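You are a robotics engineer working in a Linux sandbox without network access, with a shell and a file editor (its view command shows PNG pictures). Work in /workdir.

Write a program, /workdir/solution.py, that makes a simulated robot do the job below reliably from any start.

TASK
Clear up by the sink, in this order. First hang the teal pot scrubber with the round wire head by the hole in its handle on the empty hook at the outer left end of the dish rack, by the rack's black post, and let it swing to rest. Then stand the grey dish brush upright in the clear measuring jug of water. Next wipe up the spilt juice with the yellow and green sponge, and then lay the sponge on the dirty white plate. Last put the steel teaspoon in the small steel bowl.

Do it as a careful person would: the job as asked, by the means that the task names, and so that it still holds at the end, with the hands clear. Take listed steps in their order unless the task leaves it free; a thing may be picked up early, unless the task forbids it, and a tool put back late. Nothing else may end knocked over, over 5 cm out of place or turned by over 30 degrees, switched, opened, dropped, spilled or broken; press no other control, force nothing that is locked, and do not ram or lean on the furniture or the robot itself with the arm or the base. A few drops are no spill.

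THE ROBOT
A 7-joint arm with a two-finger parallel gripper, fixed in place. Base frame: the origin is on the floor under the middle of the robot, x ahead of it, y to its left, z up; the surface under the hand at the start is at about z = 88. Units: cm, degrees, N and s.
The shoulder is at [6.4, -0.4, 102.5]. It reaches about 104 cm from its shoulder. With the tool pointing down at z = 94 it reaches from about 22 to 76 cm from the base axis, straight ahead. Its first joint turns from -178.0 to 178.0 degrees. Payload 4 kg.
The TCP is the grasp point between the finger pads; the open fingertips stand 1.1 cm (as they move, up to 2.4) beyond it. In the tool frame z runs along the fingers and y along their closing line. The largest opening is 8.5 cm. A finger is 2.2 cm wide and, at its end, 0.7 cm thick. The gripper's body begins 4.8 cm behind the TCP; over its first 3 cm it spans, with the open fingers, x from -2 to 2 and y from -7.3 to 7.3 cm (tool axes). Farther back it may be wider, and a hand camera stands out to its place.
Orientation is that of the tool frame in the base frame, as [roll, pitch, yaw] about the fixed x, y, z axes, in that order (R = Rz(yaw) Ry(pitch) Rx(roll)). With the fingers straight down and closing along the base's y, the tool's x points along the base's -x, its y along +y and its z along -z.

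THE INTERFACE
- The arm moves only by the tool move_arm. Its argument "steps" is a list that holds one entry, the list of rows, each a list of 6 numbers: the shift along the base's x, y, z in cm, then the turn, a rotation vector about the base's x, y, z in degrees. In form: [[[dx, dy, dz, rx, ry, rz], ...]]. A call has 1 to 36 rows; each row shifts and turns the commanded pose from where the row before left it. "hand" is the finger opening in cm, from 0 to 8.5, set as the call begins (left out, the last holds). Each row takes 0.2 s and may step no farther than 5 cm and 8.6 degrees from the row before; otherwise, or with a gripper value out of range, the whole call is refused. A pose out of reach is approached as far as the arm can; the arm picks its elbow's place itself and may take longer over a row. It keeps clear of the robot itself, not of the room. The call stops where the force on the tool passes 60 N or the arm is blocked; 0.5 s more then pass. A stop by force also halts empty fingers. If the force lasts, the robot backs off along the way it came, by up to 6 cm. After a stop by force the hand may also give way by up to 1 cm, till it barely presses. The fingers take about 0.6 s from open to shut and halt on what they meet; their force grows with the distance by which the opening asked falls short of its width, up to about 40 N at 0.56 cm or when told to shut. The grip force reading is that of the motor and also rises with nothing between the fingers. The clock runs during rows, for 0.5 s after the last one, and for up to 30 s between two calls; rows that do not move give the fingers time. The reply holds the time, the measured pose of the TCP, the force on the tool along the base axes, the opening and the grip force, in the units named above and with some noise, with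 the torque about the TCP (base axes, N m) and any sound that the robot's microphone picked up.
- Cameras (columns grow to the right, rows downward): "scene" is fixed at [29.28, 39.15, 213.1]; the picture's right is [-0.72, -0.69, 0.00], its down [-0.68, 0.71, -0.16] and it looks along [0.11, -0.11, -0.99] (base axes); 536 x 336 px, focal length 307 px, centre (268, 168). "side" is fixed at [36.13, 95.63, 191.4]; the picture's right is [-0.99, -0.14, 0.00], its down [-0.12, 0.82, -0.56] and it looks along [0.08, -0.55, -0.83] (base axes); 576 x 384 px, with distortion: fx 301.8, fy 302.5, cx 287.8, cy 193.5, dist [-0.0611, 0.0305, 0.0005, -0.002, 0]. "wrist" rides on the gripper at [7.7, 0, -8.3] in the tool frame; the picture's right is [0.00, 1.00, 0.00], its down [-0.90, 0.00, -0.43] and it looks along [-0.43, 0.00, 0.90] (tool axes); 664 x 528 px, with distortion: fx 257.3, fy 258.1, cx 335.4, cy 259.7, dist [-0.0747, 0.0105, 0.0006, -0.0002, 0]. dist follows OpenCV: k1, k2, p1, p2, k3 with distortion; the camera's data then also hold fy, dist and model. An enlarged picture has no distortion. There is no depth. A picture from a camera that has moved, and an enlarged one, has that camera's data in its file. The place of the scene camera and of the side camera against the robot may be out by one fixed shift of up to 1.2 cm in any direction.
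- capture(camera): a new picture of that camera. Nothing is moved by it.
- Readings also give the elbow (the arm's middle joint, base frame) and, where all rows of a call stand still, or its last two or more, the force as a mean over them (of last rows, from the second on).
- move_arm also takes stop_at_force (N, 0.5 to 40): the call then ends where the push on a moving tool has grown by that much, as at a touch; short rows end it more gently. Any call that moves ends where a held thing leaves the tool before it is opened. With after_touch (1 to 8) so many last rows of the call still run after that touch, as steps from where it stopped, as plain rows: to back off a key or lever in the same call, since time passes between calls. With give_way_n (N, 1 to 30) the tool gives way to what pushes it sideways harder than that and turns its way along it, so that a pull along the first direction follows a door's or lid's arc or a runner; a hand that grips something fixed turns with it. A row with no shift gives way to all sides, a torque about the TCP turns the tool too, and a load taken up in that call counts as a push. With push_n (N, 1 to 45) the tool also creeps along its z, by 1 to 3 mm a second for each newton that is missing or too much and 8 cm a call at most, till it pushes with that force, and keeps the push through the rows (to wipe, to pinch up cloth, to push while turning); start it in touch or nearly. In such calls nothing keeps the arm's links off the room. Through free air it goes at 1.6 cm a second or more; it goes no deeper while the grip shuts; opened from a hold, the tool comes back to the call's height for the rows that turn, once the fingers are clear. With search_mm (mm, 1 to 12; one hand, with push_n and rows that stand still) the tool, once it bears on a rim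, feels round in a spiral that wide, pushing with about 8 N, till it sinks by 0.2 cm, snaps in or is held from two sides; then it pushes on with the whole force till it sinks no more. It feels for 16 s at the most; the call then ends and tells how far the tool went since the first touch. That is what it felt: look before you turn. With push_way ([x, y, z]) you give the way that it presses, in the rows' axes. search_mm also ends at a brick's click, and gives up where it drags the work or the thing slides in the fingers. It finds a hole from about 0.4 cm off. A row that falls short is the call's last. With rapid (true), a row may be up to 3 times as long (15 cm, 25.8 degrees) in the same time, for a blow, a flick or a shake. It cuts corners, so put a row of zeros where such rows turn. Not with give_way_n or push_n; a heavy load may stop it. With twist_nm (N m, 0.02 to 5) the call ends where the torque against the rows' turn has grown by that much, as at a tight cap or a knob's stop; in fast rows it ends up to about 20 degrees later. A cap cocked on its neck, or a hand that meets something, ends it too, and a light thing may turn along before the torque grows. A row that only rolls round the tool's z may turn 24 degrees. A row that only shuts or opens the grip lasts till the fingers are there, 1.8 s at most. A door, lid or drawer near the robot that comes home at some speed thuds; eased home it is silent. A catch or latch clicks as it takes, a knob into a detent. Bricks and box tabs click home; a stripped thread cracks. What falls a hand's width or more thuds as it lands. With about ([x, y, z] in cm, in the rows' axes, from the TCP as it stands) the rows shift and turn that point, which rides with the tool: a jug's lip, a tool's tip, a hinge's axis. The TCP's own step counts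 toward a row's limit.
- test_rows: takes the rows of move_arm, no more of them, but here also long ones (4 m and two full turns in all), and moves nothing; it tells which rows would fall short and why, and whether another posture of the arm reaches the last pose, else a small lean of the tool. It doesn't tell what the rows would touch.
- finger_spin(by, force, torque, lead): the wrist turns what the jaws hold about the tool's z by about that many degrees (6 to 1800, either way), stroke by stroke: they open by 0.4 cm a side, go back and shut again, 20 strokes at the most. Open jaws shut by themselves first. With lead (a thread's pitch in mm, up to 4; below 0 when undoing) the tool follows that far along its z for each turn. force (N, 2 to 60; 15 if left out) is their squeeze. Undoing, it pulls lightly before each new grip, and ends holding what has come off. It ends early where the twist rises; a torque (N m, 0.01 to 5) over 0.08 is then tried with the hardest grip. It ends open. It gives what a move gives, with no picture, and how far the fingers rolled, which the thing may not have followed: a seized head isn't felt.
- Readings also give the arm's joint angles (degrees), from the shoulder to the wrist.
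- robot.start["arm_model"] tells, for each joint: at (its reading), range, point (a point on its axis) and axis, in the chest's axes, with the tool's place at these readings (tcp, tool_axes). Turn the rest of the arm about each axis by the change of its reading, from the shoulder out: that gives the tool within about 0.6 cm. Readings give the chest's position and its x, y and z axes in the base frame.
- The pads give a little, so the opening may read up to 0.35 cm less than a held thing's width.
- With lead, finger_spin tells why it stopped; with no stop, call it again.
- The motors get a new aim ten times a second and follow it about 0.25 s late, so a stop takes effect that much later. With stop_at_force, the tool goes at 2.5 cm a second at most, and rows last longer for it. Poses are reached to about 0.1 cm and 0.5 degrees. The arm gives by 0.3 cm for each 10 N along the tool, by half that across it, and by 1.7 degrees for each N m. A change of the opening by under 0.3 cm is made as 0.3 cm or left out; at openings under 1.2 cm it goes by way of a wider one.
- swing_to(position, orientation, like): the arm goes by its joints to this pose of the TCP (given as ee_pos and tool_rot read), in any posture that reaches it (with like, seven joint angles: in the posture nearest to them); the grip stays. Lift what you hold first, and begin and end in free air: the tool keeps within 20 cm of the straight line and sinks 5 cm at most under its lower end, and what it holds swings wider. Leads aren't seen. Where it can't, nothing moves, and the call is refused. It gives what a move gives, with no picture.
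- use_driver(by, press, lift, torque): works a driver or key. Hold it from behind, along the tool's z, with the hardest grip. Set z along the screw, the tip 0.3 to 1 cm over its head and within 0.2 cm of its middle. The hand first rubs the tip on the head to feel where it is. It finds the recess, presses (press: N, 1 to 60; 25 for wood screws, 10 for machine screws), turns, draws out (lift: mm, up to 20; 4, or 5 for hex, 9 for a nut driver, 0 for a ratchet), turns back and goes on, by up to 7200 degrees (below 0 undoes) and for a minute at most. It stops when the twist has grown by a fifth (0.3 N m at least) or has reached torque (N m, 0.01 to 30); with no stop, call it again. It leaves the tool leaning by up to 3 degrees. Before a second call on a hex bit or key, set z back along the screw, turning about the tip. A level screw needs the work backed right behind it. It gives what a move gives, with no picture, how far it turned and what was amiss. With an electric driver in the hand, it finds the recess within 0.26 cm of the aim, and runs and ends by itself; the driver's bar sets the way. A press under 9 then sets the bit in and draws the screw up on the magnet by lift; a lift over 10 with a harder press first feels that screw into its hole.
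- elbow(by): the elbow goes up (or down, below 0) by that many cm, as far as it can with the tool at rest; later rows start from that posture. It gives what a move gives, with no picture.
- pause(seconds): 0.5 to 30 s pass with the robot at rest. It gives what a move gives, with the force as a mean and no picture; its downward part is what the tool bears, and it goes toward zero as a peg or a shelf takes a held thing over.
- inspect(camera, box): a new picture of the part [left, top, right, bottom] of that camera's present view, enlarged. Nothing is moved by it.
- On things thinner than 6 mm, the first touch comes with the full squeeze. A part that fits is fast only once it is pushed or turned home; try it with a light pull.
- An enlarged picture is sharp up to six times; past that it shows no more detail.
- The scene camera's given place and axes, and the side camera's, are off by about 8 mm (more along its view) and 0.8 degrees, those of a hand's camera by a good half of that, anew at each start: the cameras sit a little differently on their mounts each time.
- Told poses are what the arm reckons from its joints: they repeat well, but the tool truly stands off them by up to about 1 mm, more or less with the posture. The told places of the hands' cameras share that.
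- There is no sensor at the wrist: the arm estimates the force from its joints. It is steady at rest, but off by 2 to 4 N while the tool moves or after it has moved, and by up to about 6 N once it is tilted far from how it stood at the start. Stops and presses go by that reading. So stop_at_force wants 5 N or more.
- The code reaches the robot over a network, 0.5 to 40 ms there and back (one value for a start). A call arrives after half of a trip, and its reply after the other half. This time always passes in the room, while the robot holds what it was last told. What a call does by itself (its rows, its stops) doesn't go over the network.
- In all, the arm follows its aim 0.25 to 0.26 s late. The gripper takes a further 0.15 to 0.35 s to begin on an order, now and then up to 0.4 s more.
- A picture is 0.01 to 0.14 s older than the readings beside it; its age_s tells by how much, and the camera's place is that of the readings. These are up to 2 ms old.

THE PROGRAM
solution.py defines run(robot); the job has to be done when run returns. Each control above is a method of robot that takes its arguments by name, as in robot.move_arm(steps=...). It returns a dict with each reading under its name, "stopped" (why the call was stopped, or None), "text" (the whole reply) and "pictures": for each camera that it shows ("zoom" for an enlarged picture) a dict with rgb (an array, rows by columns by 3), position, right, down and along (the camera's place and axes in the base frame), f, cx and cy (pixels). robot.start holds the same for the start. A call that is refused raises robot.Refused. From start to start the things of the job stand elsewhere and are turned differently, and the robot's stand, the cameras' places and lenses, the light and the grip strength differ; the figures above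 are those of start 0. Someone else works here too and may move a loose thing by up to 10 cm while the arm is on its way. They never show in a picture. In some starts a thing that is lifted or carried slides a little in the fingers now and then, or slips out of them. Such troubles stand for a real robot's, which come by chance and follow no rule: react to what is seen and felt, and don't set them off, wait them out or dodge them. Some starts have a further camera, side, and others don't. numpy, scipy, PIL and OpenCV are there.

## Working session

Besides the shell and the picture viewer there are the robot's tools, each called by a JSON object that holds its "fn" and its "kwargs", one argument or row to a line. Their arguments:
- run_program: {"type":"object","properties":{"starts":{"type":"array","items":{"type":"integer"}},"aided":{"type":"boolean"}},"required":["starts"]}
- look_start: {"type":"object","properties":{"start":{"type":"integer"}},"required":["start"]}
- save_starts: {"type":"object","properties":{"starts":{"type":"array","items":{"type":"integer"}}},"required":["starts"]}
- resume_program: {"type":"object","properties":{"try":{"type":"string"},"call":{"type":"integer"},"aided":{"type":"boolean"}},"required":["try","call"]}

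Start 0 reads:
clock: 0.0
ee_pos: [28.87, 24.12, 123.69]
tool_rot: [180.0, 0.0, -180.0]
ft_force: [0.0, 0.0, 0.0]
moment: [0.0, 0.0, 0.0]
grip_width: 8.53
finger_force: 0.1
joint angles: [46.4, 4.8, 0.2, 66.2, -0.1, 109.0, 133.8]
elbow: [8.81, 2.2, 144.41]
chest position: [0.02, 0.01, 102.47]
chest axes: [[1.0, -0.0002, 0.0], [0.0002, 1.0, 0.0], [0.0, 0.0, 1.0]]
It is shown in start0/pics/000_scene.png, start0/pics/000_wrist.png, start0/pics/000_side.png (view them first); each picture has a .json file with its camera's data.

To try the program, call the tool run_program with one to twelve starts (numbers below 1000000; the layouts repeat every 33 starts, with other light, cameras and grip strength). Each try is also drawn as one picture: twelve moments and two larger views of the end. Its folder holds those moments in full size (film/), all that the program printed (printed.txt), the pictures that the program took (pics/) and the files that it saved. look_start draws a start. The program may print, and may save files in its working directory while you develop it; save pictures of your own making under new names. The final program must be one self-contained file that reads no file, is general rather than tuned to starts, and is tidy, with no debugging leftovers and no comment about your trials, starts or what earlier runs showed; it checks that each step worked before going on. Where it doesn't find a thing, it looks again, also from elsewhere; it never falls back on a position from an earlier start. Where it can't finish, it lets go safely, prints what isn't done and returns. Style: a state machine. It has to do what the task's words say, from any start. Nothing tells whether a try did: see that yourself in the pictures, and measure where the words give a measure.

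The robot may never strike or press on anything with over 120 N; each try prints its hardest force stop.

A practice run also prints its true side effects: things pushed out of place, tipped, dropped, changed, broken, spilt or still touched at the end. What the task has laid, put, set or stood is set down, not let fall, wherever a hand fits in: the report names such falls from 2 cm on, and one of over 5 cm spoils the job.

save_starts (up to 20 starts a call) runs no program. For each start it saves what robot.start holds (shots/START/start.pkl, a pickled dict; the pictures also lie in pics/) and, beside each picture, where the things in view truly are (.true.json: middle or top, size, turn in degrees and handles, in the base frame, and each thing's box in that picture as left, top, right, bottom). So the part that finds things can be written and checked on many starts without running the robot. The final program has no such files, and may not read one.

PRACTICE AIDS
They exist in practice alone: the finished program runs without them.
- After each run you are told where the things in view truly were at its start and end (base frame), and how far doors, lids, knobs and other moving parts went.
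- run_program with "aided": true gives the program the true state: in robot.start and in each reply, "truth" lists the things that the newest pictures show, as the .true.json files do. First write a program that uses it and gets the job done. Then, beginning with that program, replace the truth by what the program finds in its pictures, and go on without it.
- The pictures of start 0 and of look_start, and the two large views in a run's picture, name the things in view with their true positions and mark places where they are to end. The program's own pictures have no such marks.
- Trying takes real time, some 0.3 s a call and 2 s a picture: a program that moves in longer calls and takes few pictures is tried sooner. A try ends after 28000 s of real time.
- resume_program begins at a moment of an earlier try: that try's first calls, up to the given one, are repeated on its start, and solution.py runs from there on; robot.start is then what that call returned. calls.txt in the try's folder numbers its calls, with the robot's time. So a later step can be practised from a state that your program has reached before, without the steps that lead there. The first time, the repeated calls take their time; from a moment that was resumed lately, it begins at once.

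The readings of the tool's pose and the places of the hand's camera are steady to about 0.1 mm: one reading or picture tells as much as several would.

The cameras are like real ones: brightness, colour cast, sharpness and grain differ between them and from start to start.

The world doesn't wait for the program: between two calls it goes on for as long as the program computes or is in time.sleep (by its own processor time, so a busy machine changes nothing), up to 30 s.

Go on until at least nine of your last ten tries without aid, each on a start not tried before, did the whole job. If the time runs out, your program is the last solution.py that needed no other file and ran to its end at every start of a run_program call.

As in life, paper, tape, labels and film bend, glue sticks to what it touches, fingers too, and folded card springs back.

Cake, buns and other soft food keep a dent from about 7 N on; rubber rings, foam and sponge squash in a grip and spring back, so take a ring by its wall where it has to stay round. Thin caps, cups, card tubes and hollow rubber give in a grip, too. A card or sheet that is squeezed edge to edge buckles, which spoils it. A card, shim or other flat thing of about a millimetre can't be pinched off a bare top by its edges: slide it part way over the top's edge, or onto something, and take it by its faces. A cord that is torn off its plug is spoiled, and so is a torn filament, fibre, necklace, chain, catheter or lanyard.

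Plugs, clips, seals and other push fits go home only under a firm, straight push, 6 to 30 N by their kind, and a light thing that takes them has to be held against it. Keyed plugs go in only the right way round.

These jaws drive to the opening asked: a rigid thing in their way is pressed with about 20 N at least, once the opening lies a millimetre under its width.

```bash
cd /workdir; ls -laR . | head -50; cat start0/pics/*.json; nproc; free -g; python3 -V; pip list 2>/dev/null
```

```text
.:
total 16
drwxr-xr-x  4 agent agent 4096 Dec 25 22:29 .
drwxr-xr-x 22 root  root  4096 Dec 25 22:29 ..
drwxr-xr-x  2 agent agent 4096 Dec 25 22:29 pics
drwxr-xr-x  3 agent agent 4096 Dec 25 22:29 start0

./pics:
total 8
drwxr-xr-x 2 agent agent 4096 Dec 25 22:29 .
drwxr-xr-x 4 agent agent 4096 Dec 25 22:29 ..

./start0:
total 12
drwxr-xr-x 3 agent agent 4096 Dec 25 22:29 .
drwxr-xr-x 4 agent agent 4096 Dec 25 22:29 ..
drwxr-xr-x 2 agent agent 4096 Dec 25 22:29 pics

./start0/pics:
total 1184
drwxr-xr-x 2 agent agent   4096 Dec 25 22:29 .
drwxr-xr-x 3 agent agent   4096 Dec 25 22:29 ..
-rw-r--r-- 1 agent agent    196 Jan  1  1970 000_scene.json
-rw-r--r-- 1 agent agent 306315 Jan  1  1970 000_scene.png
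-rw-r--r-- 1 agent agent    272 Jan  1  1970 000_side.json
-rw-r--r-- 1 agent agent 331906 Jan  1  1970 000_side.png
-rw-r--r-- 1 agent agent    269 Jan  1  1970 000_wrist.json
-rw-r--r-- 1 agent agent 546961 Jan  1  1970 000_wrist.png
{"position": [29.28, 39.15, 213.1], "right": [-0.7234, -0.6904, 0.0], "down": [-0.6818, 0.7144, -0.1573], "along": [0.1086, -0.1138, -0.9875], "f": 307.3, "cx": 268.0, "cy": 168.0, "age_s": 0.064}{"position": [36.13, 95.63, 191.4], "right": [-0.99, -0.1408, 0.0], "down": [-0.1167, 0.8203, -0.5599], "along": [0.0789, -0.5544, -0.8285], "f": 301.8, "cx": 287.8, "cy": 193.5, "fy": 302.5, "dist": [-0.0611, 0.0305, 0.0005, -0.002, 0], "model": "radial", "age_s": 0.065}{"position": [21.21, 24.11, 132.02], "right": [0.0, 1.0, 0.0013], "down": [0.9028, -0.0007, 0.4301], "along": [0.4301, 0.0011, -0.9028], "f": 257.3, "cx": 335.4, "cy": 259.7, "fy": 258.1, "dist": [-0.0747, 0.0105, 0.0006, -0.0002, 0], "model": "radial", "age_s": 0.019}2
               total        used        free      shared  buff/cache   available
Mem:               3           0           3           0           0           3
Swap:              0           0           0
Python 3.13.15
```

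View /workdir/start0/pics/000_scene.png

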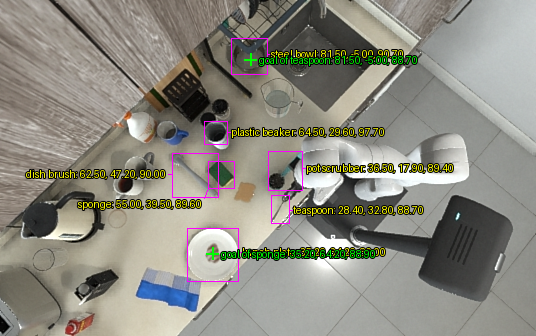

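View /workdir/start0/pics/000_wrist.png

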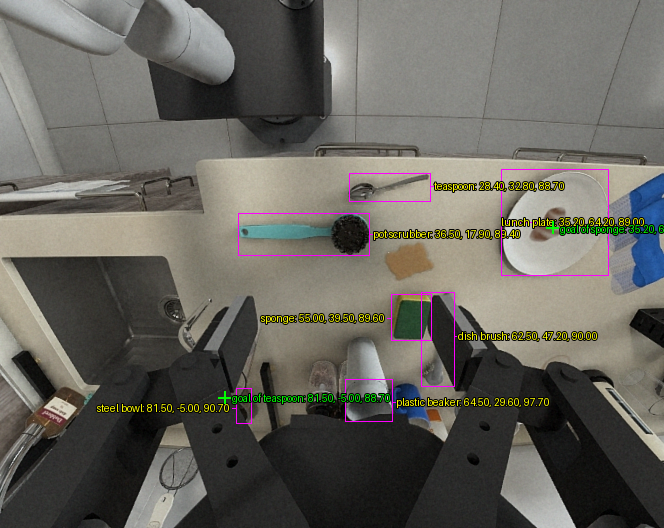

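View /workdir/start0/pics/000_side.png

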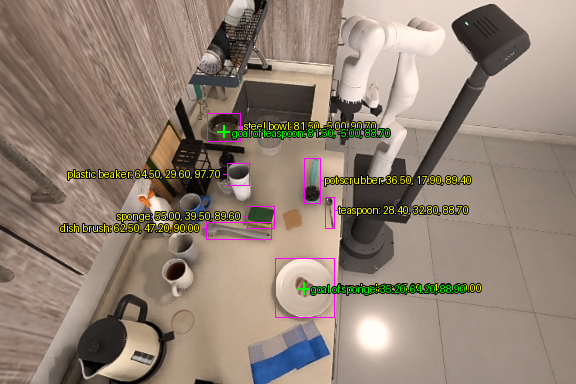

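{"fn": "save_starts", "kwargs": {
  "starts": [0,1,2,3,4,5,6,7,8,9,10,11,12,13,14,15,16,17,18,19]
}}

```text
shots/0: start.pkl, pics/000_scene.true.json, pics/000_wrist.true.json, pics/000_side.true.json
shots/1: start.pkl, pics/000_scene.true.json, pics/000_wrist.true.json, pics/000_side.true.json
shots/2: start.pkl, pics/000_scene.true.json, pics/000_wrist.true.json, pics/000_side.true.json
shots/3: start.pkl, pics/000_scene.true.json, pics/000_wrist.true.json, pics/000_side.true.json
shots/4: start.pkl, pics/000_scene.true.json, pics/000_wrist.true.json, pics/000_side.true.json
shots/5: start.pkl, pics/000_scene.true.json, pics/000_wrist.true.json, pics/000_side.true.json
shots/6: start.pkl, pics/000_scene.true.json, pics/000_wrist.true.json, pics/000_side.true.json
shots/7: start.pkl, pics/000_scene.true.json, pics/000_wrist.true.json, pics/000_side.true.json
shots/8: start.pkl, pics/000_scene.true.json, pics/000_wrist.true.json, pics/000_side.true.json
shots/9: start.pkl, pics/000_scene.true.json, pics/000_wrist.true.json, pics/000_side.true.json
shots/10: start.pkl, pics/000_scene.true.json, pics/000_wrist.true.json, pics/000_side.true.json
shots/11: start.pkl, pics/000_scene.true.json, pics/000_wrist.true.json, pics/000_side.true.json
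shots/12: start.pkl, pics/000_scene.true.json, pics/000_wrist.true.json, pics/000_side.true.json
shots/13: start.pkl, pics/000_scene.true.json, pics/000_wrist.true.json, pics/000_side.true.json
shots/14: start.pkl, pics/000_scene.true.json, pics/000_wrist.true.json, pics/000_side.true.json
shots/15: start.pkl, pics/000_scene.true.json, pics/000_wrist.true.json, pics/000_side.true.json
shots/16: start.pkl, pics/000_scene.true.json, pics/000_wrist.true.json, pics/000_side.true.json
shots/17: start.pkl, pics/000_scene.true.json, pics/000_wrist.true.json, pics/000_side.true.json
shots/18: start.pkl, pics/000_scene.true.json, pics/000_wrist.true.json, pics/000_side.true.json
shots/19: start.pkl, pics/000_scene.true.json, pics/000_wrist.true.json, pics/000_side.true.json
```

```bash
cd /workdir; ls -R shots | head -40; python3 -c "
import numpy, scipy, cv2, PIL; print(numpy.__version__, scipy.__version__, cv2.__version__, PIL.__version__)"; python3 -c "import matplotlib" ; python3 -c "import sklearn"; python3 -c "import torch"; which gcc g++
```

```text
shots:
0
1
10
11
12
13
14
15
16
17
18
19
2
3
4
5
6
7
8
9

shots/0:
pics
start.pkl

shots/0/pics:
000_scene.json
000_scene.png
000_scene.true.json
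000_side.json
000_side.png
000_side.true.json
000_wrist.json
000_wrist.png
000_wrist.true.json

shots/1:
pics
start.pkl
2.3.5 1.16.1 4.12.0 12.3.0Traceback (most recent call last):
  File "<string>", line 1, in <module>
    import matplotlib
ModuleNotFoundError: No module named 'matplotlib'
Traceback (most recent call last):
  File "<string>", line 1, in <module>
    import sklearn
ModuleNotFoundError: No module named 'sklearn'
Traceback (most recent call last):
  File "<string>", line 1, in <module>
    import torch
ModuleNotFoundError: No module named 'torch'
which: no gcc in (/usr/local/sbin:/usr/local/bin:/usr/sbin:/usr/bin:/sbin:/bin)
which: no g++ in (/usr/local/sbin:/usr/local/bin:/usr/sbin:/usr/bin:/sbin:/bin)
```

{"fn": "save_starts", "kwargs": {
  "starts": [20,21,22,23,24,25,26,27,28,29,30,31,32]
}}

```text
shots/20: start.pkl, pics/000_scene.true.json, pics/000_wrist.true.json, pics/000_side.true.json
shots/21: start.pkl, pics/000_scene.true.json, pics/000_wrist.true.json, pics/000_side.true.json
shots/22: start.pkl, pics/000_scene.true.json, pics/000_wrist.true.json, pics/000_side.true.json
shots/23: start.pkl, pics/000_scene.true.json, pics/000_wrist.true.json, pics/000_side.true.json
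shots/24: start.pkl, pics/000_scene.true.json, pics/000_wrist.true.json, pics/000_side.true.json
shots/25: start.pkl, pics/000_scene.true.json, pics/000_wrist.true.json, pics/000_side.true.json
shots/26: start.pkl, pics/000_scene.true.json, pics/000_wrist.true.json, pics/000_side.true.json
shots/27: start.pkl, pics/000_scene.true.json, pics/000_wrist.true.json, pics/000_side.true.json
shots/28: start.pkl, pics/000_scene.true.json, pics/000_wrist.true.json, pics/000_side.true.json
shots/29: start.pkl, pics/000_scene.true.json, pics/000_wrist.true.json, pics/000_side.true.json
shots/30: start.pkl, pics/000_scene.true.json, pics/000_wrist.true.json, pics/000_side.true.json
shots/31: start.pkl, pics/000_scene.true.json, pics/000_wrist.true.json, pics/000_side.true.json
shots/32: start.pkl, pics/000_scene.true.json, pics/000_wrist.true.json, pics/000_side.true.json
```

```bash
cd /workdir; cat shots/0/pics/000_scene.true.json; echo; cat shots/0/pics/000_side.true.json; echo; python3 -c "
import pickle
d=pickle.load(open('shots/0/start.pkl','rb'))
for k,v in d.items():
    if k=='pictures':
        for c,p in v.items(): print(c,{a:(b if a!='rgb' else b.shape) for a,b in p.items()})
    else: print(k,v)
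"
```

```text
{"time_s": 0.0, "things": [{"name": "pot scrubber", "centre": [36.5, 17.9, 89.4], "size": [6.8, 3.1, 23.7], "yaw": 0.0, "tilt": 91, "foot_top_z": [87.6, 91.2], "box": [268, 151, 302, 190]}, {"name": "can opener hook", "top": [86.0, 8.0, 116.7], "size": [0.6, 2.2], "yaw": -90.0}, {"name": "dish brush", "centre": [62.5, 47.2, 90.0], "size": [25.0, 5.0, 3.9], "yaw": 1.0, "tilt": 0, "foot_top_z": [88.0, 91.9], "handles": [[56.0, 47.0, 89.3]], "box": [172, 153, 218, 197]}, {"name": "sponge", "centre": [55.0, 39.5, 89.6], "corners": [[59.7, 42.2, 88.3], [50.7, 42.8, 88.3], [50.3, 36.8, 89.7], [59.3, 36.2, 90.9]], "top_z": 91.2, "box": [208, 161, 234, 188]}, {"name": "lunch plate", "centre": [35.2, 64.2, 89.0], "size": [20.0, 19.7, 2.0], "yaw": -67.0, "tilt": 0, "foot_top_z": [88.0, 90.0], "box": [187, 228, 238, 281]}, {"name": "teaspoon", "centre": [28.4, 32.8, 88.7], "size": [14.0, 2.9, 1.4], "yaw": -78.0, "tilt": 0, "foot_top_z": [88.0, 89.4], "handles": [[28.0, 34.7, 88.7]], "box": [271, 195, 289, 223]}, {"name": "steel bowl", "centre": [81.5, -5.0, 90.7], "size": [13.5, 13.5, 5.3], "yaw": -90.0, "tilt": 0, "foot_top_z": [88.0, 93.3], "box": [231, 38, 267, 74]}, {"name": "plastic beaker", "centre": [64.5, 29.6, 97.7], "size": [8.2, 8.2, 12.5], "yaw": -90.0, "tilt": 0, "foot_top_z": [91.4, 104.0], "box": [204, 121, 227, 144]}]}
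{"time_s": 0.0, "things": [{"name": "pot scrubber", "centre": [36.5, 17.9, 89.4], "size": [6.8, 3.1, 23.7], "yaw": 0.0, "tilt": 91, "foot_top_z": [87.6, 91.2], "box": [304, 158, 320, 203]}, {"name": "can opener hook", "top": [86.0, 8.0, 116.7], "size": [0.6, 2.2], "yaw": -90.0}, {"name": "dish brush", "centre": [62.5, 47.2, 90.0], "size": [25.0, 5.0, 3.9], "yaw": 1.0, "tilt": 0, "foot_top_z": [88.0, 91.9], "handles": [[56.0, 47.0, 89.3]], "box": [206, 222, 271, 239]}, {"name": "sponge", "centre": [55.0, 39.5, 89.6], "corners": [[59.7, 42.2, 88.3], [50.7, 42.8, 88.3], [50.3, 36.8, 89.7], [59.3, 36.2, 90.9]], "top_z": 91.2, "box": [247, 206, 274, 228]}, {"name": "lunch plate", "centre": [35.2, 64.2, 89.0], "size": [20.0, 19.7, 2.0], "yaw": -67.0, "tilt": 0, "foot_top_z": [88.0, 90.0], "box": [275, 258, 334, 317]}, {"name": "teaspoon", "centre": [28.4, 32.8, 88.7], "size": [14.0, 2.9, 1.4], "yaw": -78.0, "tilt": 0, "foot_top_z": [88.0, 89.4], "handles": [[28.0, 34.7, 88.7]], "box": [325, 197, 334, 228]}, {"name": "steel bowl", "centre": [81.5, -5.0, 90.7], "size": [13.5, 13.5, 5.3], "yaw": -90.0, "tilt": 0, "foot_top_z": [88.0, 93.3], "box": [207, 113, 240, 141]}, {"name": "plastic beaker", "centre": [64.5, 29.6, 97.7], "size": [8.2, 8.2, 12.5], "yaw": -90.0, "tilt": 0, "foot_top_z": [91.4, 104.0], "box": [227, 163, 249, 185]}]}
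stopped None
text clock: 0.0
ee_pos: [28.87, 24.12, 123.69]
tool_rot: [180.0, 0.0, -180.0]
ft_force: [0.0, 0.0, 0.0]
moment: [0.0, 0.0, 0.0]
grip_width: 8.53
finger_force: 0.1
joint angles: [46.4, 4.8, 0.2, 66.2, -0.1, 109.0, 133.8]
elbow: [8.81, 2.2, 144.41]
chest position: [0.02, 0.01, 102.47]
chest axes: [[1.0, -0.0002, 0.0], [0.0002, 1.0, 0.0], [0.0, 0.0, 1.0]]
clock 0.0
ee_pos [28.87, 24.12, 123.69]
tool_rot [180.0, 0.0, -180.0]
ft_force [0.0, 0.0, 0.0]
moment [0.0, 0.0, 0.0]
grip_width 8.53
finger_force 0.1
joint angles [46.4, 4.8, 0.2, 66.2, -0.1, 109.0, 133.8]
elbow [8.81, 2.2, 144.41]
chest position [0.02, 0.01, 102.47]
chest axes [[1.0, -0.0002, 0.0], [0.0002, 1.0, 0.0], [0.0, 0.0, 1.0]]
scene {'position': array([ 29.28,  39.15, 213.1 ]), 'right': array([-0.7234, -0.6904,  0.    ]), 'down': array([-0.6818,  0.7144, -0.1573]), 'along': array([ 0.1086, -0.1138, -0.9875]), 'f': 307.3, 'cx': 268.0, 'cy': 168.0, 'age_s': 0.064, 'rgb': (336, 536, 3)}
wrist {'position': array([ 21.21,  24.11, 132.02]), 'right': array([0.    , 1.    , 0.0013]), 'down': array([ 9.028e-01, -7.000e-04,  4.301e-01]), 'along': array([ 0.4301,  0.0011, -0.9028]), 'f': 257.3, 'cx': 335.4, 'cy': 259.7, 'fy': 258.1, 'dist': array([-0.0747,  0.0105,  0.0006, -0.0002,  0.    ]), 'model': 'radial', 'age_s': 0.019, 'rgb': (528, 664, 3)}
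side {'position': array([ 36.13,  95.63, 191.4 ]), 'right': array([-0.99  , -0.1408,  0.    ]), 'down': array([-0.1167,  0.8203, -0.5599]), 'along': array([ 0.0789, -0.5544, -0.8285]), 'f': 301.8, 'cx': 287.8, 'cy': 193.5, 'fy': 302.5, 'dist': array([-0.0611,  0.0305,  0.0005, -0.002 ,  0.    ]), 'model': 'radial', 'age_s': 0.065, 'rgb': (384, 576, 3)}
arm_model {'at': [46.41, 4.8, 0.17, 66.21, -0.05, 109.01, 133.75], 'range': [[-175.0, 175.0], [-126.0, 126.0], [-175.0, 175.0], [2.0, 145.0], [-175.0, 175.0], [-117.0, 117.0], [-175.0, 175.0]], 'point': [[6.0, 0.0, -12.84], [6.39, -0.37, 0.0], [8.06, 0.46, 20.96], [8.82, 2.18, 41.93], [21.99, 16.86, 48.71], [28.9, 24.1, 52.16], [28.88, 24.12, 35.41]], 'axis': [[0.0, 0.0, 1.0], [-0.7243, 0.6895, 0.0], [-0.0577, -0.0606, -0.9965], [-0.7223, 0.6916, -0.0002], [-0.6539, -0.683, -0.3255], [-0.7225, 0.6914, 0.0006], [0.0006, -0.0003, 1.0]], 'slides': [False, False, False, False, False, False, False], 'tcp': [28.87, 24.12, 21.21], 'tool_axes': [[-1.0, -0.0002, 0.0006], [-0.0002, 1.0, 0.0003], [-0.0006, 0.0003, -1.0]]}
```

```bash
cd /workdir; cat > /tmp/t.py <<'E'
import json,pickle,glob
for s in range(33):
    d=pickle.load(open(f'shots/{s}/start.pkl','rb'))
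    th={}
    for f in glob.glob(f'shots/{s}/pics/*.true.json'):
        for t in json.load(open(f))['things']: th[t['name']]=t
    print(s,d['ee_pos'],d['tool_rot'],d['chest position'],list(d['pictures']), d['pictures']['scene']['position'], d['pictures']['scene']['rgb'].shape,d['pictures']['wrist']['rgb'].shape,d['pictures']['wrist']['f'])
    for n,t in sorted(th.items()):
        print('    ',n,{k:v for k,v in t.items() if k not in('name','box')})
E
python3 /tmp/t.py > /tmp/all.txt; grep -v '^ ' /tmp/all.txt; grep hook /tmp/all.txt; head -50 /tmp/all.txt
```

```text
0 [28.87, 24.12, 123.69] [180.0, 0.0, -180.0] [0.02, 0.01, 102.47] ['scene', 'wrist', 'side'] [ 29.28  39.15 213.1 ] (336, 536, 3) (528, 664, 3) 257.3
1 [36.5, 9.19, 126.33] [180.0, 0.0, 179.9] [-0.01, 0.01, 102.49] ['scene', 'wrist', 'side'] [ 28.79  36.68 210.43] (336, 536, 3) (528, 664, 3) 257.3
2 [30.68, 34.17, 123.76] [179.9, 0.0, 180.0] [-0.01, -0.01, 102.47] ['scene', 'wrist', 'side'] [ 28.2    7.01 208.46] (336, 536, 3) (528, 664, 3) 257.3
3 [14.39, 34.75, 123.77] [179.9, 0.1, -179.9] [-0.0, 0.02, 102.47] ['scene', 'wrist', 'side'] [ 28.07  54.94 207.85] (336, 536, 3) (528, 664, 3) 257.3
4 [35.8, -11.63, 123.71] [-180.0, 0.0, -180.0] [-0.01, -0.01, 102.47] ['scene', 'wrist', 'side'] [ 20.12   4.38 215.12] (336, 536, 3) (528, 664, 3) 257.3
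5 [37.65, 1.13, 123.68] [180.0, 0.1, 179.9] [0.0, 0.0, 102.48] ['scene', 'wrist', 'side'] [ 34.9   30.32 210.03] (336, 536, 3) (528, 664, 3) 257.3
6 [30.01, 34.8, 123.74] [180.0, 0.0, -180.0] [-0.0, -0.0, 102.49] ['scene', 'wrist', 'side'] [ 32.44   4.69 209.39] (336, 536, 3) (528, 664, 3) 257.3
7 [36.6, 8.89, 123.71] [-180.0, 0.0, 179.9] [0.01, 0.01, 102.49] ['scene', 'wrist', 'side'] [ 24.82  26.8  211.38] (336, 536, 3) (528, 664, 3) 257.3
8 [23.7, 29.19, 126.01] [-179.9, 0.0, -180.0] [0.01, -0.0, 102.48] ['scene', 'wrist', 'side'] [ 22.96  40.78 210.16] (336, 536, 3) (528, 664, 3) 257.3
9 [15.88, 34.09, 123.69] [180.0, 0.0, -180.0] [-0.01, 0.0, 102.48] ['scene', 'wrist', 'side'] [ 34.51  44.61 211.63] (336, 536, 3) (528, 664, 3) 257.3
10 [34.95, 13.96, 126.78] [-180.0, 0.0, 180.0] [-0.0, 0.01, 102.48] ['scene', 'wrist', 'side'] [ 30.31  58.84 205.94] (336, 536, 3) (528, 664, 3) 257.3
11 [36.78, 7.85, 126.45] [180.0, 0.1, -179.9] [-0.01, 0.01, 102.47] ['scene', 'wrist', 'side'] [ 40.67   1.95 211.71] (336, 536, 3) (528, 664, 3) 257.3
12 [20.84, 31.33, 123.73] [179.9, 0.0, 179.9] [-0.0, -0.0, 102.48] ['scene', 'wrist', 'side'] [ 26.6   28.24 213.04] (336, 536, 3) (528, 664, 3) 257.3
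13 [34.33, 30.58, 123.7] [180.0, 0.0, -180.0] [-0.02, -0.01, 102.47] ['scene', 'wrist', 'side'] [ 39.17  -7.95 211.46] (336, 536, 3) (528, 664, 3) 257.3
14 [36.21, -10.12, 126.57] [-179.9, 0.1, -180.0] [-0.0, 0.01, 102.48] ['scene', 'wrist', 'side'] [ 24.32  51.74 210.57] (336, 536, 3) (528, 664, 3) 257.3
15 [23.74, 29.14, 126.19] [180.0, 0.0, 180.0] [-0.01, 0.0, 102.48] ['scene', 'wrist', 'side'] [ 25.02  58.34 206.67] (336, 536, 3) (528, 664, 3) 257.3
16 [22.62, 30.06, 126.23] [180.0, 0.0, -180.0] [-0.0, -0.03, 102.47] ['scene', 'wrist', 'side'] [ 34.67  28.09 214.61] (336, 536, 3) (528, 664, 3) 257.3
17 [29.21, 23.72, 123.68] [180.0, 0.0, 180.0] [0.01, 0.01, 102.47] ['scene', 'wrist', 'side'] [ 41.96  24.73 214.43] (336, 536, 3) (528, 664, 3) 257.3
18 [35.62, 12.16, 123.72] [180.0, 0.0, 180.0] [-0.01, 0.01, 102.46] ['scene', 'wrist', 'side'] [ 26.39  16.57 211.49] (336, 536, 3) (528, 664, 3) 257.3
19 [16.63, 33.74, 123.7] [-180.0, 0.0, 180.0] [0.01, 0.02, 102.48] ['scene', 'wrist', 'side'] [ 28.65   0.99 208.45] (336, 536, 3) (528, 664, 3) 257.3
20 [7.47, -36.76, 123.68] [179.9, -0.1, 179.8] [-0.01, 0.01, 102.49] ['scene', 'wrist', 'side'] [ 47.07 -17.02 209.7 ] (336, 536, 3) (528, 664, 3) 257.3
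21 [37.59, -2.4, 123.72] [180.0, 0.1, 179.9] [-0.0, -0.0, 102.47] ['scene', 'wrist', 'side'] [ 33.3   18.97 213.34] (336, 536, 3) (528, 664, 3) 257.3
22 [38.3, 25.36, 123.77] [180.0, 0.0, -180.0] [-0.0, 0.0, 102.47] ['scene', 'wrist', 'side'] [ 43.09  24.51 212.66] (336, 536, 3) (528, 664, 3) 257.3
23 [21.89, 30.61, 123.68] [180.0, 0.0, 179.9] [0.0, 0.0, 102.5] ['scene', 'wrist', 'side'] [ 38.51  28.02 215.14] (336, 536, 3) (528, 664, 3) 257.3
24 [35.58, -12.22, 123.71] [-180.0, 0.0, -180.0] [0.01, -0.01, 102.48] ['scene', 'wrist', 'side'] [ 28.44  20.12 211.56] (336, 536, 3) (528, 664, 3) 257.3
25 [35.85, 11.35, 125.88] [180.0, -0.3, -179.9] [0.0, -0.01, 102.48] ['scene', 'wrist', 'side'] [ 21.56  -8.52 211.63] (336, 536, 3) (528, 664, 3) 257.3
26 [16.13, -33.95, 123.69] [180.0, -0.1, -179.9] [0.01, 0.01, 102.48] ['scene', 'wrist', 'side'] [ 60.   -17.5  209.13] (336, 536, 3) (528, 664, 3) 257.3
27 [42.06, 18.64, 123.67] [180.0, 0.0, 180.0] [-0.01, -0.01, 102.49] ['scene', 'wrist', 'side'] [ 25.53  48.75 205.65] (336, 536, 3) (528, 664, 3) 257.3
28 [34.64, -14.81, 123.69] [-180.0, 0.0, -179.9] [-0.0, 0.01, 102.49] ['scene', 'wrist', 'side'] [ 67.16  14.17 207.77] (336, 536, 3) (528, 664, 3) 257.3
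29 [35.64, -11.88, 126.48] [-179.9, 0.0, -180.0] [-0.0, 0.0, 102.48] ['scene', 'wrist', 'side'] [ 29.8   34.44 213.54] (336, 536, 3) (528, 664, 3) 257.3
30 [28.77, 35.87, 123.7] [179.9, 0.0, -180.0] [-0.01, -0.01, 102.48] ['scene', 'wrist', 'side'] [ 28.49   6.7  212.97] (336, 536, 3) (528, 664, 3) 257.3
31 [37.52, -2.58, 125.92] [180.0, 0.1, 180.0] [-0.0, -0.01, 102.48] ['scene', 'wrist', 'side'] [ 36.27   0.63 208.06] (336, 536, 3) (528, 664, 3) 257.3
32 [37.61, 2.53, 123.7] [179.9, 0.1, 179.9] [0.0, -0.01, 102.48] ['scene', 'wrist', 'side'] [ 30.02  21.66 208.55] (336, 536, 3) (528, 664, 3) 257.3
     can opener hook {'top': [86.0, 8.0, 116.7], 'size': [0.6, 2.2], 'yaw': -90.0}
     can opener hook {'top': [86.0, 8.0, 116.7], 'size': [0.6, 2.2], 'yaw': -90.0}
     can opener hook {'top': [91.0, 8.0, 116.7], 'size': [0.6, 2.2], 'yaw': -90.0}
     can opener hook {'top': [86.0, 3.0, 116.7], 'size': [0.6, 2.2], 'yaw': -90.0}
     can opener hook {'top': [81.0, -17.0, 116.7], 'size': [0.6, 2.2], 'yaw': -90.0}
     can opener hook {'top': [91.0, 8.0, 116.7], 'size': [0.6, 2.2], 'yaw': -90.0}
     can opener hook {'top': [91.0, 3.0, 116.7], 'size': [0.6, 2.2], 'yaw': -90.0}
     can opener hook {'top': [86.0, -2.0, 116.7], 'size': [0.6, 2.2], 'yaw': -90.0}
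     can opener hook {'top': [86.0, 8.0, 116.7], 'size': [0.6, 2.2], 'yaw': -90.0}
     can opener hook {'top': [86.0, 18.0, 116.7], 'size': [0.6, 2.2], 'yaw': -90.0}
     can opener hook {'top': [86.0, 8.0, 116.7], 'size': [0.6, 2.2], 'yaw': -90.0}
     can opener hook {'top': [66.5, -55.2, 116.7], 'size': [0.6, 2.2], 'yaw': -135.0}
     can opener hook {'top': [86.0, 3.0, 116.7], 'size': [0.6, 2.2], 'yaw': -90.0}
     can opener hook {'top': [86.0, -2.0, 116.7], 'size': [0.6, 2.2], 'yaw': -90.0}
     can opener hook {'top': [86.0, -2.0, 116.7], 'size': [0.6, 2.2], 'yaw': -90.0}
     can opener hook {'top': [86.0, 3.0, 116.7], 'size': [0.6, 2.2], 'yaw': -90.0}
     can opener hook {'top': [86.0, 8.0, 116.7], 'size': [0.6, 2.2], 'yaw': -90.0}
     can opener hook {'top': [86.0, 8.0, 116.7], 'size': [0.6, 2.2], 'yaw': -90.0}
     can opener hook {'top': [86.0, 8.0, 116.7], 'size': [0.6, 2.2], 'yaw': -90.0}
     can opener hook {'top': [86.0, 8.0, 116.7], 'size': [0.6, 2.2], 'yaw': -90.0}
     can opener hook {'top': [13.0, -81.0, 116.7], 'size': [0.6, 2.2], 'yaw': 180.0}
     can opener hook {'top': [86.0, 8.0, 116.7], 'size': [0.6, 2.2], 'yaw': -90.0}
     can opener hook {'top': [86.0, 8.0, 116.7], 'size': [0.6, 2.2], 'yaw': -90.0}
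     can opener hook {'top': [86.0, 8.0, 116.7], 'size': [0.6, 2.2], 'yaw': -90.0}
     can opener hook {'top': [86.0, 8.0, 116.7], 'size': [0.6, 2.2], 'yaw': -90.0}
     can opener hook {'top': [81.0, -17.0, 116.7], 'size': [0.6, 2.2], 'yaw': -90.0}
     can opener hook {'top': [13.0, -81.0, 116.7], 'size': [0.6, 2.2], 'yaw': 180.0}
     can opener hook {'top': [86.0, 3.0, 116.7], 'size': [0.6, 2.2], 'yaw': -90.0}
     can opener hook {'top': [70.0, -58.7, 116.7], 'size': [0.6, 2.2], 'yaw': -135.0}
     can opener hook {'top': [86.0, -2.0, 116.7], 'size': [0.6, 2.2], 'yaw': -90.0}
     can opener hook {'top': [91.0, 8.0, 116.7], 'size': [0.6, 2.2], 'yaw': -90.0}
     can opener hook {'top': [91.0, 8.0, 116.7], 'size': [0.6, 2.2], 'yaw': -90.0}
0 [28.87, 24.12, 123.69] [180.0, 0.0, -180.0] [0.02, 0.01, 102.47] ['scene', 'wrist', 'side'] [ 29.28  39.15 213.1 ] (336, 536, 3) (528, 664, 3) 257.3
     can opener hook {'top': [86.0, 8.0, 116.7], 'size': [0.6, 2.2], 'yaw': -90.0}
     dish brush {'centre': [62.5, 47.2, 90.0], 'size': [25.0, 5.0, 3.9], 'yaw': 1.0, 'tilt': 0, 'foot_top_z': [88.0, 91.9], 'handles': [[56.0, 47.0, 89.3]]}
     lunch plate {'centre': [35.2, 64.2, 89.0], 'size': [20.0, 19.7, 2.0], 'yaw': -67.0, 'tilt': 0, 'foot_top_z': [88.0, 90.0]}
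     plastic beaker {'centre': [64.5, 29.6, 97.7], 'size': [8.2, 8.2, 12.5], 'yaw': -90.0, 'tilt': 0, 'foot_top_z': [91.4, 104.0]}
     pot scrubber {'centre': [36.5, 17.9, 89.4], 'size': [6.8, 3.1, 23.7], 'yaw': 0.0, 'tilt': 91, 'foot_top_z': [87.6, 91.2]}
     sponge {'centre': [55.0, 39.5, 89.6], 'corners': [[59.7, 42.2, 88.3], [50.7, 42.8, 88.3], [50.3, 36.8, 89.7], [59.3, 36.2, 90.9]], 'top_z': 91.2}
     steel bowl {'centre': [81.5, -5.0, 90.7], 'size': [13.5, 13.5, 5.3], 'yaw': -90.0, 'tilt': 0, 'foot_top_z': [88.0, 93.3]}
     teaspoon {'centre': [28.4, 32.8, 88.7], 'size': [14.0, 2.9, 1.4], 'yaw': -78.0, 'tilt': 0, 'foot_top_z': [88.0, 89.4], 'handles': [[28.0, 34.7, 88.7]]}
1 [36.5, 9.19, 126.33] [180.0, 0.0, 179.9] [-0.01, 0.01, 102.49] ['scene', 'wrist', 'side'] [ 28.79  36.68 210.43] (336, 536, 3) (528, 664, 3) 257.3
     can opener hook {'top': [86.0, 8.0, 116.7], 'size': [0.6, 2.2], 'yaw': -90.0}
     dish brush {'centre': [65.8, 51.4, 90.0], 'size': [25.0, 5.0, 3.9], 'yaw': 89.0, 'tilt': 0, 'foot_top_z': [88.0, 91.9], 'handles': [[65.8, 44.9, 89.3]]}
     lunch plate {'centre': [34.1, 60.3, 89.0], 'size': [20.0, 19.7, 2.0], 'yaw': 87.0, 'tilt': 0, 'foot_top_z': [88.0, 90.0]}
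     measuring jug {'centre': [55.3, -1.2, 95.2], 'size': [17.3, 12.0, 14.5], 'yaw': 78.0, 'tilt': 0, 'foot_top_z': [88.0, 102.5], 'handles': [[56.9, 6.7, 96.0]]}
     pot scrubber {'centre': [36.5, 17.9, 89.4], 'size': [6.8, 3.1, 23.7], 'yaw': 0.0, 'tilt': 91, 'foot_top_z': [87.6, 91.2]}
     rice bowl {'centre': [79.6, -1.9, 128.1], 'size': [9.8, 9.8, 4.8], 'yaw': -66.0, 'tilt': 93, 'foot_top_z': [122.9, 133.2]}
     sponge {'centre': [54.3, 47.6, 89.6], 'corners': [[57.8, 43.5, 88.3], [56.7, 52.4, 88.3], [50.8, 51.7, 88.3], [51.9, 42.8, 89.7]], 'top_z': 91.2}
     steel bowl {'centre': [81.5, -5.0, 90.7], 'size': [13.5, 13.5, 5.3], 'yaw': -90.0, 'tilt': 0, 'foot_top_z': [88.0, 93.3]}
     teaspoon {'centre': [27.3, 31.0, 88.7], 'size': [14.0, 2.9, 1.4], 'yaw': 79.0, 'tilt': 0, 'foot_top_z': [88.0, 89.4], 'handles': [[26.9, 29.1, 88.7]]}
2 [30.68, 34.17, 123.76] [179.9, 0.0, 180.0] [-0.01, -0.01, 102.47] ['scene', 'wrist', 'side'] [ 28.2    7.01 208.46] (336, 536, 3) (528, 664, 3) 257.3
     can opener hook {'top': [91.0, 8.0, 116.7], 'size': [0.6, 2.2], 'yaw': -90.0}
     dish brush {'centre': [67.5, 47.2, 90.0], 'size': [25.0, 5.0, 3.9], 'yaw': 1.0, 'tilt': 0, 'foot_top_z': [88.0, 91.9], 'handles': [[61.0, 47.0, 89.3]]}
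     lunch plate {'centre': [59.1, 63.2, 89.0], 'size': [20.0, 19.7, 2.0], 'yaw': -86.0, 'tilt': 0, 'foot_top_z': [88.0, 90.0]}
     measuring jug {'centre': [57.0, 11.9, 95.2], 'size': [17.3, 12.0, 14.5], 'yaw': -58.0, 'tilt': 0, 'foot_top_z': [88.0, 102.5], 'handles': [[61.2, 5.0, 96.0]]}
     pot scrubber {'centre': [41.5, 17.9, 89.4], 'size': [6.8, 3.1, 23.7], 'yaw': 0.0, 'tilt': 91, 'foot_top_z': [87.6, 91.2]}
     sponge {'centre': [64.0, 39.5, 89.6], 'corners': [[68.7, 36.9, 90.9], [68.2, 42.9, 89.7], [59.3, 42.1, 88.3], [59.8, 36.1, 89.7]], 'top_z': 91.2}
     steel bowl {'centre': [86.6, -5.0, 90.7], 'size': [13.5, 13.5, 5.3], 'yaw': -90.0, 'tilt': 0, 'foot_top_z': [88.0, 93.3]}
     teaspoon {'centre': [32.5, 30.0, 88.7], 'size': [14.0, 2.9, 1.4], 'yaw': -93.0, 'tilt': 0, 'foot_top_z': [88.0, 89.4], 'handles': [[32.6, 31.9, 88.7]]}
3 [14.39, 34.75, 123.77] [179.9, 0.1, -179.9] [-0.0, 0.02, 102.47] ['scene', 'wrist', 'side'] [ 28.07  54.94 207.85] (336, 536, 3) (528, 664, 3) 257.3
     can opener hook {'top': [86.0, 3.0, 116.7], 'size': [0.6, 2.2], 'yaw': -90.0}
     dish brush {'centre': [62.5, 42.2, 90.0], 'size': [25.0, 5.0, 3.9], 'yaw': 1.0, 'tilt': 0, 'foot_top_z': [88.0, 91.9], 'handles': [[56.0, 42.0, 89.3]]}
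     lunch plate {'centre': [36.0, 57.5, 89.0], 'size': [20.0, 19.7, 2.0], 'yaw': 10.0, 'tilt': 0, 'foot_top_z': [88.0, 90.0]}
     pot scrubber {'centre': [36.5, 12.9, 89.4], 'size': [6.8, 3.1, 23.7], 'yaw': 0.0, 'tilt': 91, 'foot_top_z': [87.6, 91.2]}
     sponge {'centre': [60.4, 52.5, 89.6], 'corners': [[65.3, 54.8, 90.9], [60.2, 57.9, 89.7], [55.5, 50.2, 88.3], [60.6, 47.1, 89.7]], 'top_z': 91.2}
     steel bowl {'centre': [81.6, -10.0, 90.7], 'size': [13.5, 13.5, 5.3], 'yaw': -90.0, 'tilt': 0, 'foot_top_z': [88.0, 93.3]}
     teaspoon {'centre': [29.2, 32.6, 88.7], 'size': [14.0, 2.9, 1.4], 'yaw': 53.0, 'tilt': 0, 'foot_top_z': [88.0, 89.4], 'handles': [[28.0, 31.0, 88.7]]}
4 [35.8, -11.63, 123.71] [-180.0, 0.0, -180.0] [-0.01, -0.01, 102.47] ['scene', 'wrist', 'side'] [ 20.12   4.38 215.12] (336, 536, 3) (528, 664, 3) 257.3
     can opener hook {'top': [81.0, -17.0, 116.7], 'size': [0.6, 2.2], 'yaw': -90.0}
     dish brush {'centre': [59.6, 40.7, 90.0], 'size': [25.0, 5.0, 3.9], 'yaw': 107.0, 'tilt': 0, 'foot_top_z': [88.0, 91.9], 'handles': [[61.6, 34.5, 89.3]]}
     lunch plate {'centre': [36.1, 35.1, 89.0], 'size': [20.0, 19.7, 2.0], 'yaw': -163.0, 'tilt': 0, 'foot_top_z': [88.0, 90.0]}
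     measuring jug {'centre': [51.8, -11.8, 95.2], 'size': [17.3, 12.0, 14.5], 'yaw': 83.0, 'tilt': 0, 'foot_top_z': [88.0, 102.5], 'handles': [[52.8, -3.8, 96.0]]}
     patterned bowl {'centre': [74.6, -30.9, 127.3], 'size': [10.5, 10.5, 5.1], 'yaw': 94.0, 'tilt': 73, 'foot_top_z': [121.4, 133.2]}
     plastic beaker {'centre': [59.5, 4.6, 94.3], 'size': [8.2, 8.2, 12.5], 'yaw': -90.0, 'tilt': 0, 'foot_top_z': [88.0, 100.5]}
     pot scrubber {'centre': [31.5, -7.1, 89.4], 'size': [6.8, 3.1, 23.7], 'yaw': 0.0, 'tilt': 91, 'foot_top_z': [87.6, 91.2]}
     rice bowl {'centre': [74.6, -26.9, 128.1], 'size': [9.8, 9.8, 4.8], 'yaw': -66.0, 'tilt': 93, 'foot_top_z': [122.9, 133.2]}
     salt jar {'centre': [67.1, -4.3, 93.2], 'size': [6.6, 6.6, 10.5], 'yaw': -90.0, 'tilt': 0, 'foot_top_z': [88.0, 98.5]}
     salt jar lid {'centre': [67.1, -4.3, 98.3], 'size': [6.8, 6.8, 2.4], 'yaw': -90.0, 'tilt': 0, 'foot_top_z': [97.1, 99.5]}
     salt spoon {'centre': [67.1, -4.3, 97.6], 'size': [2.8, 2.8, 11.1], 'yaw': -115.0, 'tilt': 0, 'foot_top_z': [92.1, 103.2]}
     sponge {'centre': [56.5, 17.8, 89.6], 'corners': [[60.6, 21.3, 88.3], [54.8, 22.9, 89.7], [52.4, 14.3, 90.9], [58.2, 12.7, 88.3]], 'top_z': 91.2}
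     steel bowl {'centre': [76.5, -30.0, 90.7], 'size': [13.5, 13.5, 5.3], 'yaw': -90.0, 'tilt': 0, 'foot_top_z': [88.0, 93.3]}
```

```bash
cd /workdir; mkdir -p dev view; cat > dev/mont.py <<'E'
import pickle,sys,cv2,numpy as np
cam=sys.argv[1]; ss=[int(a) for a in sys.argv[3:]]
ims=[]
for s in ss:
    d=pickle.load(open(f'shots/{s}/start.pkl','rb'))
    im=d['pictures'][cam]['rgb'][...,::-1].copy()
    cv2.putText(im,str(s),(5,20),0,0.7,(0,255,255),2)
    ims.append(im)
n=3
while len(ims)%n: ims.append(ims[0]*0)
cv2.imwrite(sys.argv[2],np.vstack([np.hstack(ims[i:i+n]) for i in range(0,len(ims),n)]))
E
python3 dev/mont.py scene view/a.png 0 1 2 3 4 5 6 7 8 9 10 11; python3 dev/mont.py scene view/b.png 12 13 14 15 16 17 18 19 20 21 22 23;  python3 dev/mont.py scene view/c.png 24 25 26 27 28 29 30 31 32
```

```text
(no output)
```

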